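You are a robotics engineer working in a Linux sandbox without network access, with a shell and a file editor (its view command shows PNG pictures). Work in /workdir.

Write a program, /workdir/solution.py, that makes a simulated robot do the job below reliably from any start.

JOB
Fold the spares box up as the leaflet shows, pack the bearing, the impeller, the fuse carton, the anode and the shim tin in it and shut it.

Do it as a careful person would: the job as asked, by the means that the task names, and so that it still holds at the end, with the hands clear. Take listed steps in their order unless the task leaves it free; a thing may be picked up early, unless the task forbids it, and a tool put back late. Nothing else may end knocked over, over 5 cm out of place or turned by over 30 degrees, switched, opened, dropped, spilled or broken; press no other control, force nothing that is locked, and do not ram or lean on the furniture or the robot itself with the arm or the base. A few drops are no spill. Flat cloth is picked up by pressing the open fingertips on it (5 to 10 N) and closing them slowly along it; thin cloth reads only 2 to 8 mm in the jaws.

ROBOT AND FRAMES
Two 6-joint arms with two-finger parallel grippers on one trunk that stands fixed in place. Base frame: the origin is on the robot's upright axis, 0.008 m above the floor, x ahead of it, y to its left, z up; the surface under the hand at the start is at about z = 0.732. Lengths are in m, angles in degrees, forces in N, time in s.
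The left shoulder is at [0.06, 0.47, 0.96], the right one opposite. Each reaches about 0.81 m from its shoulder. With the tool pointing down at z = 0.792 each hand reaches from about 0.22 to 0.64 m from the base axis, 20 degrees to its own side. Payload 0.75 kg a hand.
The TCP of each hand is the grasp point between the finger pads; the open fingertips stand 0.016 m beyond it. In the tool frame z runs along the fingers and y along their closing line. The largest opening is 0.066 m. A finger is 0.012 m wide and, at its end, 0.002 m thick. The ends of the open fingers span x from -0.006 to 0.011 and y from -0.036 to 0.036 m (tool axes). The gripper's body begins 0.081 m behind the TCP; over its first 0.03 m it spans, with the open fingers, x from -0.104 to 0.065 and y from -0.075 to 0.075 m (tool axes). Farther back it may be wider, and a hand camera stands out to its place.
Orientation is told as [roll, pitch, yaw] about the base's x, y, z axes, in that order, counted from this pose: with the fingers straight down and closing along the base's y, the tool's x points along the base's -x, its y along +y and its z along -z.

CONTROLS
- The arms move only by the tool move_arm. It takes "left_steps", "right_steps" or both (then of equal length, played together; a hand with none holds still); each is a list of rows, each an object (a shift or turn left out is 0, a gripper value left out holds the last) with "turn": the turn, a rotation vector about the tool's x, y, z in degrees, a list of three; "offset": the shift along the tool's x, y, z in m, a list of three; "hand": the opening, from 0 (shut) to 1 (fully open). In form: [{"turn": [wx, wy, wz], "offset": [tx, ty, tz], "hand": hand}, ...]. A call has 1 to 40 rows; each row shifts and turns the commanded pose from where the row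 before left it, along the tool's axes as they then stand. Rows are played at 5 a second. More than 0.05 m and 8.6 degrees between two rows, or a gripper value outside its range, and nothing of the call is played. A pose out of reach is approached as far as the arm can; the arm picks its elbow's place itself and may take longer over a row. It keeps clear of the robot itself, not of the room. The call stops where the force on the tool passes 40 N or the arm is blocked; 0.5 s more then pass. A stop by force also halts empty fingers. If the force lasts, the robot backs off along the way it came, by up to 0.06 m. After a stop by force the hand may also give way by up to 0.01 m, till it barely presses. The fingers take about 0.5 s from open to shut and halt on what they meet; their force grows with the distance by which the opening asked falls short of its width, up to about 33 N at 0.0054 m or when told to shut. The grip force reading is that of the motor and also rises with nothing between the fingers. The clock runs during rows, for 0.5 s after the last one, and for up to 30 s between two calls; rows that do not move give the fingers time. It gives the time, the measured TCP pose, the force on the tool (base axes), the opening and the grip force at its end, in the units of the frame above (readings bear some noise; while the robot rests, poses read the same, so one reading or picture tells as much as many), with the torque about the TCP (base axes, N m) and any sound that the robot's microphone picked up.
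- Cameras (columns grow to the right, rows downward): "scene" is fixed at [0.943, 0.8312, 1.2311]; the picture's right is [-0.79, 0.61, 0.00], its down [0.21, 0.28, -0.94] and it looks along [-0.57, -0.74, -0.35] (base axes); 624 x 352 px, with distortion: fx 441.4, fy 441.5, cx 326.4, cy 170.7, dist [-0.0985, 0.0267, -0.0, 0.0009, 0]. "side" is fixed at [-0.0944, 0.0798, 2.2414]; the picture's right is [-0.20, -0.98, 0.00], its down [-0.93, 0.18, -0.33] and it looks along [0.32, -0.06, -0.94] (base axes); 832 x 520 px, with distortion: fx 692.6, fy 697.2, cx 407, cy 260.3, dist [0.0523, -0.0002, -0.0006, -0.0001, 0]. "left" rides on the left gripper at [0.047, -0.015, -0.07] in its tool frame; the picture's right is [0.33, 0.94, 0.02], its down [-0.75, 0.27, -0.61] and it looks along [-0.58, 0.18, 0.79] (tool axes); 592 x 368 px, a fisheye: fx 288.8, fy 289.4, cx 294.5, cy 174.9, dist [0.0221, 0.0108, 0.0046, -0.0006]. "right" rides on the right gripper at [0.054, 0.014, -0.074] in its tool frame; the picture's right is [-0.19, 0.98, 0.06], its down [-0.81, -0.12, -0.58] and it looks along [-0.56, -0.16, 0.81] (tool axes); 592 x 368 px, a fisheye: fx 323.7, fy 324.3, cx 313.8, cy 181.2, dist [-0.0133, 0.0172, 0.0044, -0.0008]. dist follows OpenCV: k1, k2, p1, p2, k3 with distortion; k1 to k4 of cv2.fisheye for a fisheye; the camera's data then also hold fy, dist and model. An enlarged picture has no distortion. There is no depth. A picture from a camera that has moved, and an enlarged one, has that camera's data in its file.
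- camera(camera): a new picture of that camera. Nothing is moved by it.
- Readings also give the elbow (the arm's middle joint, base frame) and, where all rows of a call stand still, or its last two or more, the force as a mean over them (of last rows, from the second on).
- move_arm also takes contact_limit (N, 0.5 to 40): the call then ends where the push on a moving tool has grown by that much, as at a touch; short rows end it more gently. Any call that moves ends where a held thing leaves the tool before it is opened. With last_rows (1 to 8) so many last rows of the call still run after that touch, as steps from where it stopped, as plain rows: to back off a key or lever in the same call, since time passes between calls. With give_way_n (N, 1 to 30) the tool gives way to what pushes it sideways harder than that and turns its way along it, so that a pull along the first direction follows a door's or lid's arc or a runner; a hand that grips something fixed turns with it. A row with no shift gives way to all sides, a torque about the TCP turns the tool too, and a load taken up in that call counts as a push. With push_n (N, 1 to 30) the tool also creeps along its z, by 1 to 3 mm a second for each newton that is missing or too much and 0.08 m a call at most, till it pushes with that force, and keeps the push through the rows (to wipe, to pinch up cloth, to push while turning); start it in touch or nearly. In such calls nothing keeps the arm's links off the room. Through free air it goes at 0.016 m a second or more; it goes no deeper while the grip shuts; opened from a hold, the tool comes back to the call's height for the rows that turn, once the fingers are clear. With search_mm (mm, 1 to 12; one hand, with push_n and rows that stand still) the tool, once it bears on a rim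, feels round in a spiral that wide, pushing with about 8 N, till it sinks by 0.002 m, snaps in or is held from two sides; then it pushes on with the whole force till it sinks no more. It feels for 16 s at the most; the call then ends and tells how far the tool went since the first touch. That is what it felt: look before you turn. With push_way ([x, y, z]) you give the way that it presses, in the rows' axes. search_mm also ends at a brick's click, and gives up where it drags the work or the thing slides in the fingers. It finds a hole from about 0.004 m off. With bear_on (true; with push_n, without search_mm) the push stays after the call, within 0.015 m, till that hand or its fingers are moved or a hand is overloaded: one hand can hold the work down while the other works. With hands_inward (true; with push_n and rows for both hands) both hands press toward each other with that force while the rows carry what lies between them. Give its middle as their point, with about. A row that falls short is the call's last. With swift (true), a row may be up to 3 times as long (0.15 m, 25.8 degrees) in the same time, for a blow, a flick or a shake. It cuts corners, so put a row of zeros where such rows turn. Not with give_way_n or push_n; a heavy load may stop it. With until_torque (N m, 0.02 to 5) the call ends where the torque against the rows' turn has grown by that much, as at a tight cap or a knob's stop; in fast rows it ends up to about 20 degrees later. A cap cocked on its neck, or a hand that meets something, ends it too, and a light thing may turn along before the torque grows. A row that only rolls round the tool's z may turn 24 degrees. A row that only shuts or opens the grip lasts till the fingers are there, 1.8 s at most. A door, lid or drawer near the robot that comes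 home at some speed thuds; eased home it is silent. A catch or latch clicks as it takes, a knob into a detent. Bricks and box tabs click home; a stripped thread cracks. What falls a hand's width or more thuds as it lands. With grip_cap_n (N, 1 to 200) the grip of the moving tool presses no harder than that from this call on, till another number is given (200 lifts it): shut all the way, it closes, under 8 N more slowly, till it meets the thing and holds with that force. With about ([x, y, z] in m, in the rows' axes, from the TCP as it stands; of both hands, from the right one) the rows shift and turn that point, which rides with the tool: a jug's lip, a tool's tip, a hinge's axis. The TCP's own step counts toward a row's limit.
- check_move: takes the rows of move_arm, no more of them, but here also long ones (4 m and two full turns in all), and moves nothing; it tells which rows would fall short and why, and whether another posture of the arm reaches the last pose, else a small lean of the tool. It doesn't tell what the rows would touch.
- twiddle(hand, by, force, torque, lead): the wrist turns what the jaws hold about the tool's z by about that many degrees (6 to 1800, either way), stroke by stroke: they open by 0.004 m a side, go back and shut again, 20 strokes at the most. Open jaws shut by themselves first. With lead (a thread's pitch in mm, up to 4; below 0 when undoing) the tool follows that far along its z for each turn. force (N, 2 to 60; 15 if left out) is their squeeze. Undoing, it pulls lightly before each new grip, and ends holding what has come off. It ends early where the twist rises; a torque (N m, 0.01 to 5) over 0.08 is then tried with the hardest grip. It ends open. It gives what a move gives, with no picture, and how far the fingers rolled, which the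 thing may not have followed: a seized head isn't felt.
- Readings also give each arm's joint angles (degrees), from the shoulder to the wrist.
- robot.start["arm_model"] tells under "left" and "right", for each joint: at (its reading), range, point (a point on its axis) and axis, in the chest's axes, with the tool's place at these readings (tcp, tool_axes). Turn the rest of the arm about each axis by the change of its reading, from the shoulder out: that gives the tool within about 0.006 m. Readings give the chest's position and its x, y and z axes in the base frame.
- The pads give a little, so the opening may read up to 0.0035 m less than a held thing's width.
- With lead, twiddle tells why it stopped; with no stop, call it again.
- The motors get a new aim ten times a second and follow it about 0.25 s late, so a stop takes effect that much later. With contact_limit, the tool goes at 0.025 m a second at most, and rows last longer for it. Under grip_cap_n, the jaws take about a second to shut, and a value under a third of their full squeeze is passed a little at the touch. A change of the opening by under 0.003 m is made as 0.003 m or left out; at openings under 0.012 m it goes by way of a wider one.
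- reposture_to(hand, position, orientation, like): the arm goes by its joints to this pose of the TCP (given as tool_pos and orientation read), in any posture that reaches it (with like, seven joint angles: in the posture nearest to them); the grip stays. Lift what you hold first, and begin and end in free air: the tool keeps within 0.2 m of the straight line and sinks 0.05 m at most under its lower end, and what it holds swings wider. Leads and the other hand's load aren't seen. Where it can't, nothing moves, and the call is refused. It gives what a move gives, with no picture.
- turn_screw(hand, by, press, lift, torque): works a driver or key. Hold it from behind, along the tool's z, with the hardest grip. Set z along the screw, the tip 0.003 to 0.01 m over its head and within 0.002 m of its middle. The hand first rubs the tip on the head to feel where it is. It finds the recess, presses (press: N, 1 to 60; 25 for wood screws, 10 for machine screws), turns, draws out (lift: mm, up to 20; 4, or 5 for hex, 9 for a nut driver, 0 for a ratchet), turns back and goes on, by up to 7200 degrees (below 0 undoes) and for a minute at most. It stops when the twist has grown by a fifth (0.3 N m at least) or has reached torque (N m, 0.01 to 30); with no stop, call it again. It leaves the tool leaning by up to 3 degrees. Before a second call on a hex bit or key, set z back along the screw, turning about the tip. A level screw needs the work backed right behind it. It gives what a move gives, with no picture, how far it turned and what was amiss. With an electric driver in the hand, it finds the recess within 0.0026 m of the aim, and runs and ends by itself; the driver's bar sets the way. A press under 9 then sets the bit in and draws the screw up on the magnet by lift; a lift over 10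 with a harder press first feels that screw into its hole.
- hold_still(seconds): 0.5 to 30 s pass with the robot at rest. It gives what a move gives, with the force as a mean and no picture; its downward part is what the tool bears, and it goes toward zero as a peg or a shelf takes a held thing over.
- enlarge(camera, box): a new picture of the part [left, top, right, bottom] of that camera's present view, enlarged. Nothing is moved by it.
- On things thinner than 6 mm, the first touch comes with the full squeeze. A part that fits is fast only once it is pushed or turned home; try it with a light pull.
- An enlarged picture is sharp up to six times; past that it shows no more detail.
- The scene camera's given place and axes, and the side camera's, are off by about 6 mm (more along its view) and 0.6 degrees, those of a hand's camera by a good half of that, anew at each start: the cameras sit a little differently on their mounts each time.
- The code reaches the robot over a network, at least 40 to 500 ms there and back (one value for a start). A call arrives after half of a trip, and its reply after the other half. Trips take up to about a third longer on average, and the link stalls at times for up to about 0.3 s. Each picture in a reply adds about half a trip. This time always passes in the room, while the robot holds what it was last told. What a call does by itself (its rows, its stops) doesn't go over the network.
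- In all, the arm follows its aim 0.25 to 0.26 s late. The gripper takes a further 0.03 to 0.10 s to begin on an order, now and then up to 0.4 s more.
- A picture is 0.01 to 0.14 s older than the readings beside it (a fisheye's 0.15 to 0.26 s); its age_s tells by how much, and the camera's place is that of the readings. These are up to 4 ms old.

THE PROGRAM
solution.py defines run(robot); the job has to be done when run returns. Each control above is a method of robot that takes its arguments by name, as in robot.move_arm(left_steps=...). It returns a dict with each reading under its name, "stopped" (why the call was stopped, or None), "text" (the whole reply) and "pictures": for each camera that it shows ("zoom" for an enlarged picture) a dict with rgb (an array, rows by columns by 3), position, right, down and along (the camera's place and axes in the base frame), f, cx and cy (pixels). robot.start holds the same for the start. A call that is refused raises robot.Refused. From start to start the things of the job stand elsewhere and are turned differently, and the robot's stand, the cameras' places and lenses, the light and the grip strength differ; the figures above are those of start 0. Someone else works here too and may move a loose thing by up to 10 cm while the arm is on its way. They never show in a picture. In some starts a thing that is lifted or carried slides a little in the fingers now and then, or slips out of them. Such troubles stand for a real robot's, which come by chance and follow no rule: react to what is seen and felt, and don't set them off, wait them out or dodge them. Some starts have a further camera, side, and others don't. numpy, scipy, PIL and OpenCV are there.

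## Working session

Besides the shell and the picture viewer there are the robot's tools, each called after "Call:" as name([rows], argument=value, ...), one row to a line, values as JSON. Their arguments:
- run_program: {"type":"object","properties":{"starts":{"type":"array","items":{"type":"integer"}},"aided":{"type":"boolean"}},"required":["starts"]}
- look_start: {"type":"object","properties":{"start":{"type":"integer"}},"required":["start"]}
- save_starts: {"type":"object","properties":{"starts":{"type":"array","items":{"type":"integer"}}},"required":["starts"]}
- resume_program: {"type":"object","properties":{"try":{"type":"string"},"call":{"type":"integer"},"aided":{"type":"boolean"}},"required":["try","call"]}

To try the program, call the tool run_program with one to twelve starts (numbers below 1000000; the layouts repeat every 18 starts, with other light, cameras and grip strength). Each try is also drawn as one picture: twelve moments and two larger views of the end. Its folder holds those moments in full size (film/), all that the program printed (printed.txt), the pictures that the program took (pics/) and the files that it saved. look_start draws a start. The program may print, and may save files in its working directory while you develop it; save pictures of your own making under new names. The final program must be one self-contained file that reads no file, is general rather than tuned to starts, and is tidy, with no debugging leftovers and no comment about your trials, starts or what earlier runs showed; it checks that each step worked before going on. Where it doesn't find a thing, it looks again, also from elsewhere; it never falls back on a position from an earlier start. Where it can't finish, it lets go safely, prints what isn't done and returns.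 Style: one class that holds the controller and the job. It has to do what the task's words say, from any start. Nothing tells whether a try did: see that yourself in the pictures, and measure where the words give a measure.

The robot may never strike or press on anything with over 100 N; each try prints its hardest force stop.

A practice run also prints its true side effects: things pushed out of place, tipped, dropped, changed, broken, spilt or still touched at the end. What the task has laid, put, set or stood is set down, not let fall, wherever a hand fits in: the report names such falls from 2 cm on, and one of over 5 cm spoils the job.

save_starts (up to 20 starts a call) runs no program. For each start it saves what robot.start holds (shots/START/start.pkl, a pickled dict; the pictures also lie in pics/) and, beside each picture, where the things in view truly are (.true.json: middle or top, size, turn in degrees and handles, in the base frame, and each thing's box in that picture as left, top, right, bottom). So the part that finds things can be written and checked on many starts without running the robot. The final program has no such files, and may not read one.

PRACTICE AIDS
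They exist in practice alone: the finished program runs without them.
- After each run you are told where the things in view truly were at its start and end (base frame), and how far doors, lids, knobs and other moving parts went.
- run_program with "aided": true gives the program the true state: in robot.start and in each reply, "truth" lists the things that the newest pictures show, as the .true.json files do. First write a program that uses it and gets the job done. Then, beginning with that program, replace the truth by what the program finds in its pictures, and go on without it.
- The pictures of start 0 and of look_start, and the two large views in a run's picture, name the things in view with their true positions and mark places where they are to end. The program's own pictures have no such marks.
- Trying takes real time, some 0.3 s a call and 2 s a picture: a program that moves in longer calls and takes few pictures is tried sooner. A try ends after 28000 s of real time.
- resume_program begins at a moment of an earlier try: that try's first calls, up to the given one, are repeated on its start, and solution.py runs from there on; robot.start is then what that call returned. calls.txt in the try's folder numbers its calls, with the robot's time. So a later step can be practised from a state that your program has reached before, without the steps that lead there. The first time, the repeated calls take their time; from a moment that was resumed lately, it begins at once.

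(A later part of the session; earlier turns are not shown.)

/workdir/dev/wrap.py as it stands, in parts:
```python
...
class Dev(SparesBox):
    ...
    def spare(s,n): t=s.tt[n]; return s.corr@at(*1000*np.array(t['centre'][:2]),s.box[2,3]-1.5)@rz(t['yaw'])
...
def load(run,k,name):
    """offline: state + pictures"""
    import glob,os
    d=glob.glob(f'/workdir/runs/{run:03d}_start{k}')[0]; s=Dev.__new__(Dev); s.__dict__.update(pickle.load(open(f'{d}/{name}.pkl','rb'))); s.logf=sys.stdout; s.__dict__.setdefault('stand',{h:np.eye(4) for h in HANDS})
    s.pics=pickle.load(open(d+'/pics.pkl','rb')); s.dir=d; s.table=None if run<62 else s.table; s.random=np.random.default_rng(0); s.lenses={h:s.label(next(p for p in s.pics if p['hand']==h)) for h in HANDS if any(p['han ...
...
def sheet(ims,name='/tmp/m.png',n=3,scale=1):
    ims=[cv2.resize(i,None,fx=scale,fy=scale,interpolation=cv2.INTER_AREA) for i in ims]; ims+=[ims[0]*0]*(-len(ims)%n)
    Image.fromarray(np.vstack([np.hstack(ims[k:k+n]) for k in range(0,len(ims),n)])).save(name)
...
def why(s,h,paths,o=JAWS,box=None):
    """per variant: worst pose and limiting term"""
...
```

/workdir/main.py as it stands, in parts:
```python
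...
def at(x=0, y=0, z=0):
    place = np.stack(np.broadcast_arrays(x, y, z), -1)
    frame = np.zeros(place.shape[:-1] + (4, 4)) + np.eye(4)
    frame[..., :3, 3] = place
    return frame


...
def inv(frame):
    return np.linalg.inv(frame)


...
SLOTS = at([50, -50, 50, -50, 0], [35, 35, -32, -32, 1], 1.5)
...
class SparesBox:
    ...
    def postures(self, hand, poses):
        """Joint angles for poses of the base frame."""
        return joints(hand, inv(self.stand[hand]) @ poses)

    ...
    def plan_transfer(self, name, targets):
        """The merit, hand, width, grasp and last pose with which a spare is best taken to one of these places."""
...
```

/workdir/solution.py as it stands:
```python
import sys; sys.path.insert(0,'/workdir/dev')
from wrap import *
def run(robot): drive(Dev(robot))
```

View /workdir/runs/067_start17/sheet.png

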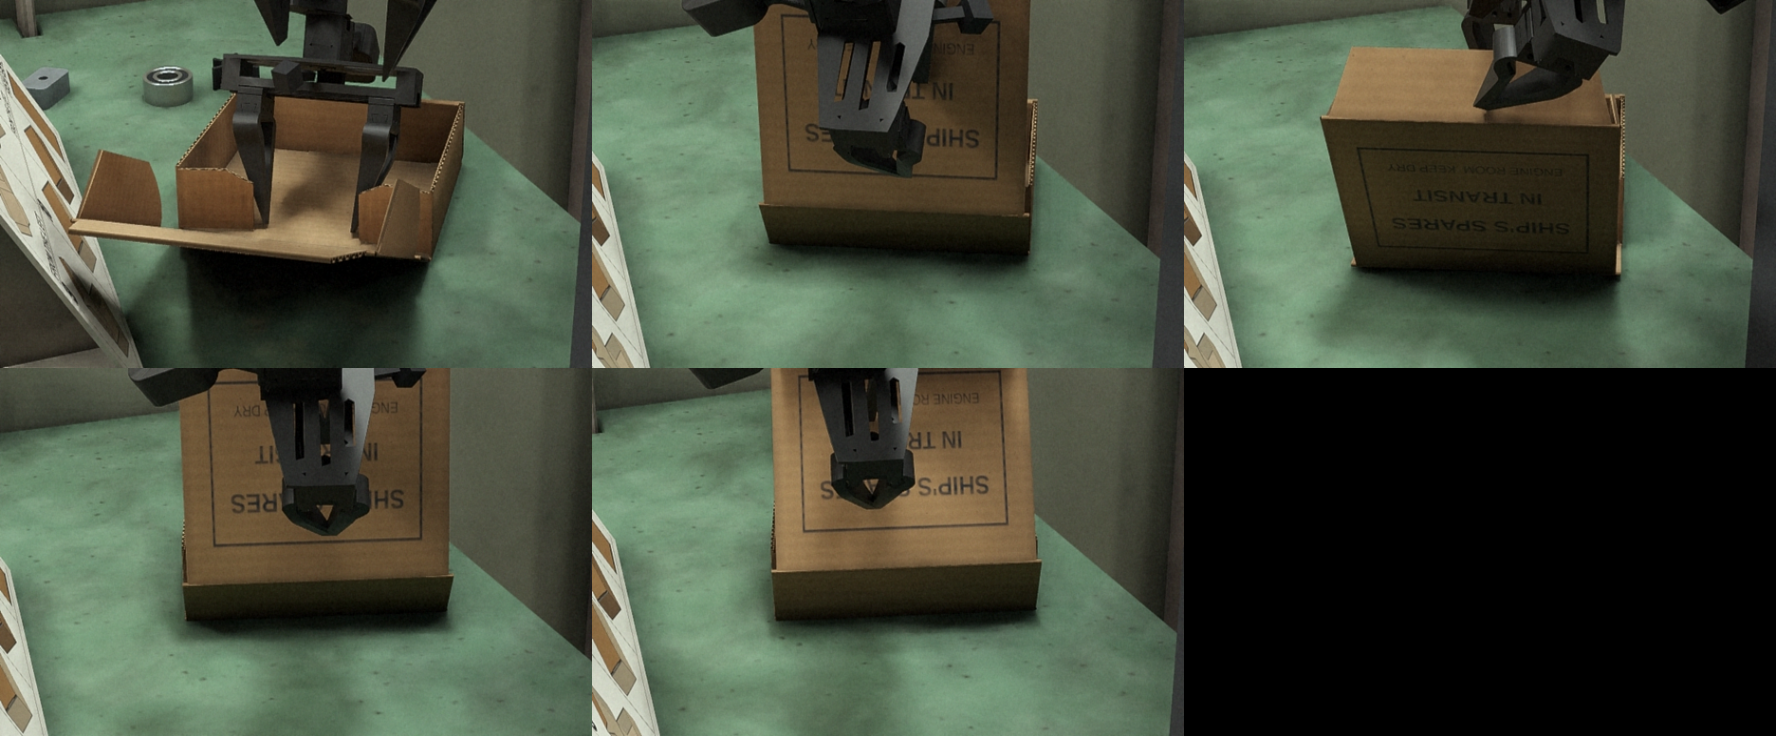

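```bash
cd /workdir && dev/lg 67 15 516 545; echo; dev/lg 67 16 187 416 | grep -v "^OFF" | grep -v "hold/press\|prise/press\|prise \[\|prise/grip" | cut -c1-110
```

```text
516 LOOK q0.96 1s [0 1 0]
DET anode 0.58 [-0. -0.] pic511
DET anode 0.58 [0. -0.] pic513
DET anode 0.55 [0. 2.] pic516
MARK s17 516 t=1503 real=1379
DET shim tin 0.63 [-2. 0.] pic519
520 r pack/transfer [344 -310 36] w66 N0 P1
521 r pack/transfer [349 -311 18] w66 N0 P3
522 r transfer/grip [350 -307 18] w21 N2 P1 (lost)
523 l transfer/grip [-60 493 270] w66 N0 P10
524 r transfer/grip [352 -305 20] w0 N0 P2
525 r let_go/grip [351 -309 20] w24 N0 P2
DET shim tin 0.75 [1. -0.] pic529
SEEK True 1 ['shim tin']
FAIL 18 the shim tin is not in the jaws
536 LOOK q0.96 1s [-1 1 0]
DET shim tin 0.60 [-0. 1.] pic538
DET shim tin 0.75 [1. 1.] pic541
SEEK True 1 ['shim tin']
DET shim tin 0.59 [-1. 1.] pic543
DET shim tin 0.74 [1. -0.] pic545
SEEK True 1 ['shim tin']

187 LOOK q0.95 1s [0 0 0] ns80/81 nfe102/103 nbe-7/-26
MARK s4 187 t=629 real=553
188 l let_go/rise [-1 52 76] w66 N0 P-2 @-2,3,-1,-0
210 LOOK q0.94 0s [0 0 0] wt8/8 nbe-7/-26
211 l travel/anchor [215 494 278] w0 N0 P0 @-1,-1,-1,-0
213 l raise_front_wall/hold [-1 50 5] w66 N0 P-1
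217 r raise_front_wall/feel_height [1 -203 4] w41 N0 P-1
218 r feel_height/press [1 -203 -1] w41 N0 P3
219 r feel_height/press [1 -203 -1] w41 N0 P7
220 r raise_front_wall [0 -115 79] w41 N0 P30
221 r raise_front_wall [1 -185 109] w41 N0 P-2
222 l let_go/rise [-1 52 76] w66 N0 P1 @-2,1,-1,-0
229 LOOK q0.96 1s [0 0 0] fw-4/0 nbe-7/-26
FAIL 5 the front wall has not stayed up
231 r view/travel [66 -80 175] w66 N0 P-2 @-2,-1,-1,-0
236 LOOK q0.96 1s [0 0 0] fw0/0 wt7/7 nbe-7/-26
249 r prise/rise [1 -158 76] w64 N0 P0 wt10
256 LOOK q0.94 1s [0 0 0] wt10/10 nbe-7/-26
257 l hold/travel [0 51 75] w66 N0 P1 @-2,-1,-0,-1
258 l raise_front_wall/hold [-1 50 5] w66 N0 P1
262 r raise_front_wall/feel_height [2 -205 5] w41 N0 P3
263 r feel_height/press [0 -204 -1] w41 N0 P3
264 r feel_height/press [0 -204 -1] w40 N0 P6
265 r raise_front_wall [0 -116 78] w41 N0 P29 iw5 wt20 fw62
266 r raise_front_wall [1 -185 109] w41 N0 P-2 iw4 wt16 fw41
267 l let_go/rise [-1 52 75] w66 N0 P-2 @-1,0,-1,-1
273 LOOK q0.95 1s [0 -1 0] fw41/40 nbe-7/-26
MARK s5 273 t=872 real=738
276 r make_room/carry [-96 0 28] w66 N0 P-2 fw34 @3,11,-1,-1
277 r take_sheet/grip [-95 0 27] w2 N31 P-3 ns90 @0,11,-1,-1
278 r make_room/carry [-45 11 28] w2 N30 P-0 @49,-2,-0,-14
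279 r carry/grip [-96 1 28] w50 N0 P-1 ns84 @-1,12,-1,0
288 LOOK q0.74 10s [0 -1 0] nbe-7/-26
289 l roll_front_wall/travel [105 43 92] w66 N0 P-1 @-1,0,-1,0
290 l roll_front_wall [96 45 27] w66 N0 P-0
291 l take_sheet/grip [95 45 26] w2 N30 P-0 fs90 @-3,-0,-1,-1
292 l roll_front_wall/press [95 45 26] w2 N30 P11
294 r roll_front_wall [-90 -51 50] w66 N0 P2 fw26 wt44
295 r roll_front_wall [-89 -48 46] w66 N0 P1
296 r roll_front_wall [-77 -44 31] w42 N1 P-0 ns92 @-1,-1,-1,0
297 r roll_front_wall [-54 -69 23] w35 N0 P0 fw24 ns84
298 r roll_front_wall/latch_tabs [-52 -72 14] w30 N0 P0
299 r roll_front_wall/latch_tabs [-53 -74 12] w6 N30 P-1 nfe92 @-0,2,-1,-2
300 r roll_front_wall/latch_tabs [-50 -79 13] w2 N30 P5 nfe89 @1,-0,-1,0
301 r latch_tabs/grip [-50 -79 13] w2 N30 P6
302 r latch_tabs/grip [-50 -80 13] w3 N8 P7
303 r roll_front_wall/latch_tabs [-49 -80 9] w3 N6 P3 ns88
304 r latch_tabs/grip [-50 -80 9] w30 N0 P5 ns84
305 r latch_tabs/grip [-49 -80 9] w3 N7 P5
306 r roll_front_wall/latch_tabs [-52 -73 14] w29 N0 P1
307 r roll_front_wall/latch_tabs [-52 -75 12] w5 N31 P-0 nfe91 ns86 @-0,2,-1,-1
308 r roll_front_wall/latch_tabs [-49 -79 13] w2 N30 P2 nfe89 @1,-1,-1,0
309 r latch_tabs/grip [-49 -79 13] w2 N30 P3
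310 r latch_tabs/grip [-50 -80 13] w3 N8 P5
311 r roll_front_wall/latch_tabs [-49 -81 9] w3 N5 P4 nfe87 ns89
312 r latch_tabs/grip [-50 -80 9] w30 N0 P4 ns84
313 r latch_tabs/grip [-49 -80 9] w3 N7 P4
314 r roll_front_wall/latch_tabs [-52 -73 13] w30 N0 P-0
315 r roll_front_wall/latch_tabs [-52 -75 12] w6 N30 P-1 nfe91 ns86 @-1,1,-1,-1
316 r roll_front_wall/latch_tabs [-49 -80 12] w2 N30 P3 nfe89 @1,-1,-1,0
317 r latch_tabs/grip [-49 -80 12] w2 N30 P4
318 r latch_tabs/grip [-49 -80 12] w3 N8 P4
319 r roll_front_wall/latch_tabs [-49 -80 9] w3 N6 P2 ns89
320 r latch_tabs/grip [-50 -79 9] w30 N0 P2 ns84
321 r latch_tabs/grip [-49 -80 9] w3 N7 P2
322 r roll_front_wall [-55 -81 22] w66 N0 P-1 fw19
323 l let_go/grip [94 48 14] w26 N0 P-9 fs78
324 l let_go/rise [97 44 75] w26 N0 P-1 @-1,-2,-1,0
FAIL 6 the inner wall has not stayed down
332 LOOK q0.91 1s [0 1 0] fw18/19 wt49/43 iw-3/3 fs78/78 ns82/84 nfe102/88 nbe-7/-26
334 l roll_front_wall [95 44 27] w66 N0 P-1
335 l take_sheet/grip [95 44 26] w2 N30 P-1 fs90 @-3,-2,-1,-0
336 l roll_front_wall/press [95 44 26] w2 N30 P10
338 r roll_front_wall [-88 -49 47] w66 N0 P-3 fw25 wt51
339 r roll_front_wall [-88 -47 45] w66 N0 P-2
340 r roll_front_wall [-77 -44 30] w41 N2 P-3 ns92 @-0,-3,-1,-0
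341 r roll_front_wall [-54 -69 22] w35 N0 P-4 fw22 wt49 ns84
342 r roll_front_wall/latch_tabs [-51 -72 13] w30 N0 P-2
343 r roll_front_wall/latch_tabs [-52 -75 12] w6 N30 P-3 nfe92 ns87 @-0,1,-1,-2
344 r roll_front_wall/latch_tabs [-49 -79 12] w2 N30 P0 nfe90 @1,-2,-1,-0
345 r latch_tabs/grip [-49 -80 12] w2 N30 P2
346 r latch_tabs/grip [-49 -80 12] w3 N8 P2
347 r roll_front_wall/latch_tabs [-49 -80 8] w3 N5 P1 ns90
348 r latch_tabs/grip [-49 -80 8] w30 N0 P2 ns84
349 r latch_tabs/grip [-49 -80 8] w3 N7 P2
350 r roll_front_wall/latch_tabs [-52 -72 14] w30 N0 P0
351 r roll_front_wall/latch_tabs [-52 -75 12] w6 N30 P-3 nfe92 ns85 @-1,1,-1,-2
352 r roll_front_wall/latch_tabs [-49 -80 13] w2 N30 P2 nfe90 @0,-2,-1,-0
353 r latch_tabs/grip [-49 -80 13] w2 N30 P3
354 r latch_tabs/grip [-49 -80 12] w3 N8 P3
355 r roll_front_wall/latch_tabs [-49 -81 9] w3 N6 P4 nfe88 ns88
356 r latch_tabs/grip [-49 -80 9] w30 N0 P4 ns84
357 r latch_tabs/grip [-49 -80 9] w3 N7 P4
358 r roll_front_wall/latch_tabs [-51 -72 14] w30 N0 P-1
359 r roll_front_wall/latch_tabs [-52 -74 12] w5 N30 P-3 nfe92 ns86 @-1,1,-1,-2
360 r roll_front_wall/latch_tabs [-49 -79 13] w2 N30 P0 nfe90 @0,-2,-1,-1
361 r latch_tabs/grip [-49 -79 13] w2 N30 P3
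362 r latch_tabs/grip [-49 -79 13] w3 N8 P3
363 r roll_front_wall/latch_tabs [-49 -80 8] w3 N5 P-0 ns90
364 r latch_tabs/grip [-49 -79 8] w30 N0 P0 ns84
365 r latch_tabs/grip [-48 -79 8] w3 N7 P0
366 r roll_front_wall [-55 -79 22] w66 N0 P-5 fw18
367 l let_go/grip [95 46 18] w26 N0 P-7 fs78
368 l let_go/rise [96 44 75] w26 N0 P-2 @-2,-2,-1,-1
FAIL 6 the inner wall has not stayed down
377 LOOK q0.91 1s [0 -1 0] fw14/18 wt56/49 iw3/3 fs78/78 ns82/84 nfe102/90 nbe-7/-26
378 l roll_front_wall/travel [107 44 92] w66 N0 P-1 @-1,0,-1,-1
379 l roll_front_wall [96 44 27] w66 N0 P-1
380 l take_sheet/grip [95 43 27] w2 N30 P-2 fs89 @-3,-0,-1,-1
381 l roll_front_wall/press [94 43 27] w2 N30 P9
383 r roll_front_wall [-91 -54 47] w66 N0 P0 nfe102 iw7 wt73 fw90
384 r roll_front_wall [-89 -50 45] w66 N0 P0 nfe103
385 r roll_front_wall [-76 -43 35] w44 N10 P6 fs91 ns92 iw16 wt87 fw88 ffe105 @-0,-0,-1,-1
386 r roll_front_wall [-50 -71 30] w38 N8 P12 nfe99 wt75 iw47 ffe99 @2,-5,-1,2
387 r roll_front_wall/latch_tabs [-51 -73 20] w28 N2 P47 nfe92 wt98 fw91 ffe92 @1,-3,-1,1 (lost)
388 l roll_front_wall/latch_tabs [97 44 26] w2 N30 P9
389 r roll_front_wall/latch_tabs [-50 -73 21] w28 N4 P17 iw52
390 r roll_front_wall/latch_tabs [-49 -73 21] w23 N30 P15 wt96 iw61 @3,-1,-1,0
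391 r roll_front_wall/latch_tabs [-48 -77 23] w15 N27 P23 nfe90 wt82 iw84 fw89 ns89 ffe90
392 r latch_tabs/grip [-48 -77 23] w15 N26 P23
393 r latch_tabs/grip [-48 -77 23] w16 N8 P24
394 r roll_front_wall/latch_tabs [-46 -77 18] w17 N4 P22
395 r latch_tabs/grip [-47 -77 18] w30 N1 P22 iw76
396 r latch_tabs/grip [-47 -77 18] w21 N4 P22 iw78 wt82 @3,-3,-1,1
397 r roll_front_wall/latch_tabs [-48 -72 23] w29 N2 P16 nfe92 iw68 fw90
398 r roll_front_wall/latch_tabs [-47 -75 23] w16 N25 P19 wt73 iw95 ffe92 @3,1,-1,0
399 r roll_front_wall/latch_tabs [-47 -76 22] w8 N31 P22 nfe90 wt68 iw112 ffe90
400 r latch_tabs/grip [-47 -76 22] w8 N30 P22
401 r latch_tabs/grip [-47 -77 22] w9 N8 P23 wt70 iw110
402 r roll_front_wall/latch_tabs [-46 -78 17] w9 N5 P19 iw100 wt80 @3,-1,-1,0 heard: click, click
403 r latch_tabs/grip [-46 -78 17] w30 N0 P19
404 r latch_tabs/grip [-46 -78 17] w10 N4 P20
405 r roll_front_wall [-50 -78 30] w66 N0 P13
406 l let_go/grip [96 44 26] w26 N0 P-2
416 LOOK q0.91 0s [0 0 0] nbe-7/-26
MARK s6 416 t=1248 real=1137
```

```bash
cd /workdir && cat > /tmp/a.py <<'E'
import sys; sys.path.insert(0,'/workdir/dev')
from wrap import *
s=load(67,15,'s17')
n='shim tin'
m,h,span,st,en=s.plan_transfer(n,SLOTS[2:3]); print(m,h,span); print(st.round(2)); print((inv(s.box)@s.spares[n])[:3,3],(inv(s.box)@s.spare(n))[:3,3])
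q=s.postures(h,s.box@st); print(q,s.zero[h]); pl=s.spares.pop(n); why(s,h,np.array([[st,at(z=8)@st]]))
print((inv(s.leaflet)@pl)[:3,3],s.table)
P=[p for p in s.pics if p['n'] in(519,529,538,511,513,516)]
for p in P: print(p['n'],p['tt'].get(n,{}).get('centre'))
sheet([p['rgb'] for p in P])
E
python3 /tmp/a.py; for k in 15 16 17; do dev/lg 67 $k 400 9999 'DET|SEEK' | cut -c5- | awk '{printf "%s; ", $0}' | sed 's/shim //g; s/fuse //g; s/\.\]/]/g; s/\. / /g' | cut -c1-900; echo; done
```

```text
-8.770725375291805 right 44
[[   0.6   -0.4   -0.7  348.1]
 [   0.4    0.9   -0.1 -310.7]
 [   0.7   -0.2    0.7   11.2]
 [   0.     0.     0.     1. ]]
[ 348.8 -310.5   -1.5] [ 347.6 -310.3   -1.5]
[  6.4  65.6  51.1  26.3  17.2 -51.2] [-0.5  0.2 -0.4  1.8 -0.8  0.7]
scene(0, 11)=2 joint(0, 1)=-4 | 
[ 138.4 -267.1   -1.5] [[-355. -540.]
 [ 195.  580.]]
511 [0.77, -0.365, 0.745]
513 [0.77, -0.365, 0.745]
516 [0.77, -0.365, 0.745]
519 [0.77, -0.365, 0.745]
529 [0.782, -0.381, 0.745]
538 [0.782, -0.381, 0.745]
bearing 0.77 [-2 -1] pic449; bearing 0.59 [1 -1] pic459; bearing 0.56 [1 1] pic462; bearing 0.32 [3 2] pic464; impeller 0.76 [-1 -0] pic467; impeller 0.82 [-2 -3] pic477; impeller 0.65 [1 -1] pic480; impeller 0.77 [-2 1] pic482; carton 0.80 [-1 -0] pic484; carton 0.78 [-1 -2] pic494; carton 0.74 [2 0] pic496; carton 0.74 [-0 1] pic498; anode 0.82 [-2 -1] pic501; anode 0.58 [-0 -0] pic511; anode 0.58 [0 -0] pic513; anode 0.55 [0 2] pic516; tin 0.63 [-2 0] pic519; tin 0.75 [1 -0] pic529;  True 1 ['tin']; tin 0.60 [-0 1] pic538; tin 0.75 [1 1] pic541;  True 1 ['tin']; tin 0.59 [-1 1] pic543; tin 0.74 [1 -0] pic545;  True 1 ['tin']; tin 0.59 [-1 0] pic547; tin 0.74 [1 0] pic549;  True 1 ['tin']; tin 0.59 [-1 0] pic551; tin 0.74 [2 1] pic553;  True 1 ['tin']; tin 0.59 [-0 0] pic555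; tin 0.24 [-457 318] pic565; tin 0.23 [-269 508] pic567; tin 0.30 [-435 241] pic571; tin 0.69 [1 -1] pic575;  Tr

bearing 0.77 [-1 -0] pic587; bearing 0.65 [0 -1] pic598; bearing 0.63 [2 1] pic600; bearing 0.42 [2 -1] pic602; impeller 0.68 [-0 0] pic604; impeller 0.50 [-0 -1] pic614; impeller 0.82 [3 -0] pic616; impeller 0.84 [3 -3] pic618; carton 0.76 [0 -0] pic621; carton 0.69 [-1 -0] pic631; carton 0.69 [1 -0] pic633; carton 0.70 [0 0] pic635; anode 0.82 [0 1] pic637; anode 0.59 [-0 -1] pic647; anode 0.53 [-0 1] pic649; anode 0.53 [-1 2] pic651; tin 0.76 [1 1] pic653; tin 0.43 [-10 -1] pic663; tin 0.82 [-1 -1] pic665; tin 0.79 [-1 -1] pic667; 

bearing 0.79 [1 1] pic554; bearing 0.57 [-1 1] pic565; bearing 0.61 [-1 -0] pic567; bearing 0.35 [-0 -3] pic569; impeller 0.80 [-2 1] pic571; impeller 0.72 [-2 -0] pic581; impeller 0.74 [1 -1] pic584; impeller 0.72 [1 -0] pic586; carton 0.75 [-0 0] pic589; carton 0.71 [1 -0] pic601; carton 0.70 [-2 -1] pic603; carton 0.66 [-2 2] pic605; anode 0.74 [-2 2] pic608; anode 0.51 [0 -1] pic618; anode 0.35 [162 248] pic621; anode 0.59 [1 -1] pic623; tin 0.83 [-0 -0] pic627; tin 0.65 [1 -1] pic638; tin 0.81 [3 -2] pic640; tin 0.81 [0 -5] pic642; 
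```

View /tmp/m.png

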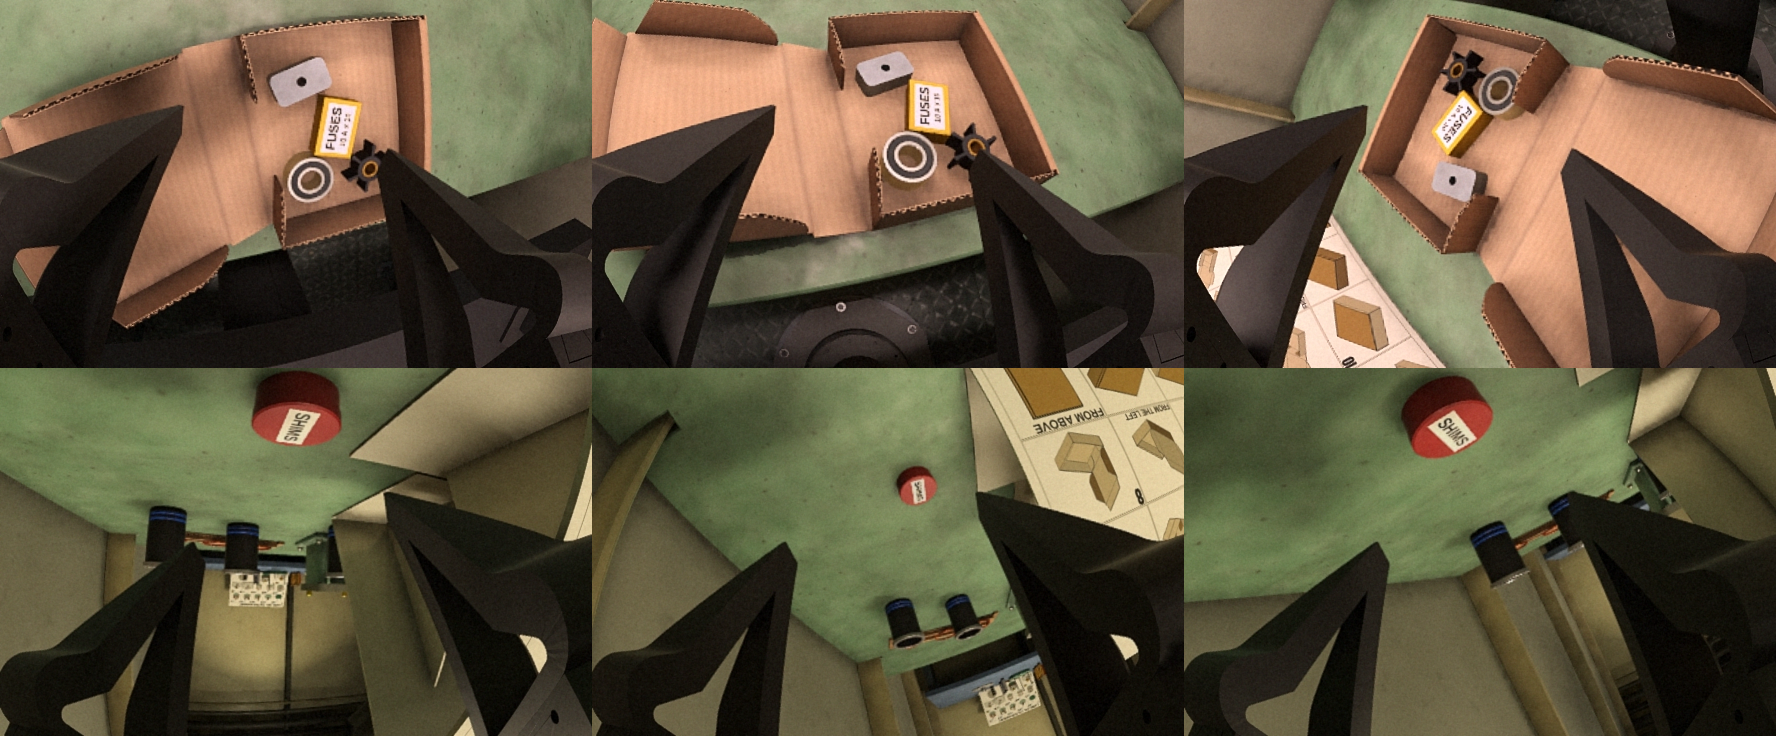

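Call:
save_starts(starts=[33,51])

```text
shots/33: start.pkl, pics/000_scene.true.json, pics/000_right.true.json, pics/000_left.true.json, pics/000_side.true.json
shots/51: start.pkl, pics/000_scene.true.json, pics/000_right.true.json, pics/000_left.true.json, pics/000_side.true.json
```

```bash
cd /workdir && python3 - <<'E'
import json,glob
for k in (15,33,51):
    d={}
    for f in glob.glob(f'shots/{k}/pics/*.true.json'):
        j=json.load(open(f)); j=j if isinstance(j,list) else j.get('things',j)
        for t in j:
            if not t['name'].startswith('spares box '): d[t['name']]=(t.get('centre',t.get('middle')),t.get('yaw'))
    print(k,{n:v for n,v in d.items() if n in('bearing','impeller','anode','shim tin','fuse carton','spares box')})
E
dev/lg 67 17 464 537 | cut -c1-100
```

```text
15 {'spares box': ([0.429, -0.098, 0.737], 5.0), 'bearing': ([0.593, 0.248, 0.746], -52.0), 'impeller': ([0.462, -0.418, 0.746], -2.0), 'fuse carton': ([0.596, -0.444, 0.745], 59.0), 'anode': ([0.416, 0.316, 0.745], -91.0), 'shim tin': ([0.77, -0.365, 0.745], 4.0)}
33 {'spares box': ([0.429, -0.098, 0.738], 5.0), 'bearing': ([0.593, 0.248, 0.747], -52.0), 'impeller': ([0.462, -0.418, 0.747], -2.0), 'fuse carton': ([0.596, -0.444, 0.747], 59.0), 'anode': ([0.416, 0.316, 0.746], -91.0), 'shim tin': ([0.77, -0.365, 0.747], 4.0)}
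51 {'spares box': ([0.429, -0.098, 0.744], 5.0), 'bearing': ([0.593, 0.247, 0.753], -52.0), 'impeller': ([0.462, -0.418, 0.753], -2.0), 'fuse carton': ([0.596, -0.444, 0.752], 59.0), 'anode': ([0.417, 0.316, 0.752], -91.0), 'shim tin': ([0.769, -0.365, 0.752], 4.0)}
464 LOOK q0.93 1s [1 0 0] bw30/30 l-1/-1 fW95/95
MARK s11 464 t=1195 real=1162
465 r let_go/rise [-3 59 74] w66 N0 P-1 @-4,-7,-2,-0
467 r carry/take_wall [1 -80 22] w30 N0 P-1
468 r take_wall/grip [1 -81 21] w8 N30 P-2
470 r make_room/carry [-23 12 22] w8 N29 P2 @-2,83,-1,-19
471 r carry/grip [0 -80 22] w50 N0 P2 @-3,-7,-2,-0
479 LOOK q0.97 1s [1 0 0]
480 r hold/travel [0 62 75] w66 N0 P1 @-0,-4,-2,-0
481 r fold_wing/hold [0 62 7] w66 N0 P2
482 r hold/press [0 63 2] w66 N0 P26
484 l fold_wing [-118 230 82] w45 N0 P-1
485 l take_sheet/grip [-117 230 81] w2 N29 P-3
486 l fold_wing [-108 220 100] w2 N29 P-2 bw32 nW48 l-3 @0,-2,-2,-0
487 l fold_wing/grip [-111 219 100] w22 N0 P-2 nW40
488 l fold_wing [-111 302 147] w22 N0 P15
496 LOOK q0.92 1s [1 0 0] bw32/32 l-2/-3 nW40/40
497 l fold_wing/travel [-138 310 131] w24 N0 P-2 @-1,-5,-2,-1
498 l fold_wing [-137 227 84] w24 N0 P9
499 l fold_wing [-64 222 84] w7 N26 P3 nW172
500 l fold_wing/grip [-64 222 84] w7 N26 P4
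501 l fold_wing/grip [-64 222 85] w16 N2 P5 nW159
502 l fold_wing [-90 220 89] w49 N0 P1 nW82 bw29
503 l fold_wing [-91 305 140] w49 N0 P1
510 LOOK q0.95 1s [1 -1 0] bw30/29 l-2/-1 nW80/82
FAIL 12 the near wing has not stayed in
512 r let_go/rise [-4 60 75] w66 N0 P-0 @-2,-7,-2,-0
518 LOOK q0.92 1s [1 0 0] bw30/29 l-3/-1 nW81/82
519 r hold/travel [0 63 77] w66 N0 P2 @-1,-5,-2,-1
520 r fold_wing/hold [-1 63 6] w66 N0 P0
521 r hold/press [1 65 2] w66 N0 P22 @0,-3,-2,-1
522 r hold/press [2 66 2] w66 N0 P27
524 l fold_wing [-135 229 76] w24 N0 P2
525 l fold_wing [-64 225 78] w6 N23 P2 nW172
526 l fold_wing/grip [-64 225 78] w6 N23 P1
527 l fold_wing/grip [-64 225 78] w16 N2 P0 bw28 nW159
528 l fold_wing [-91 224 84] w49 N0 P3 nW97 bw26
529 l fold_wing [-91 312 130] w49 N0 P11
537 LOOK q0.88 1s [0 0 -1] bw26/26 l-1/-2 nW96/97
MARK s12 537 t=1383 real=1343
```

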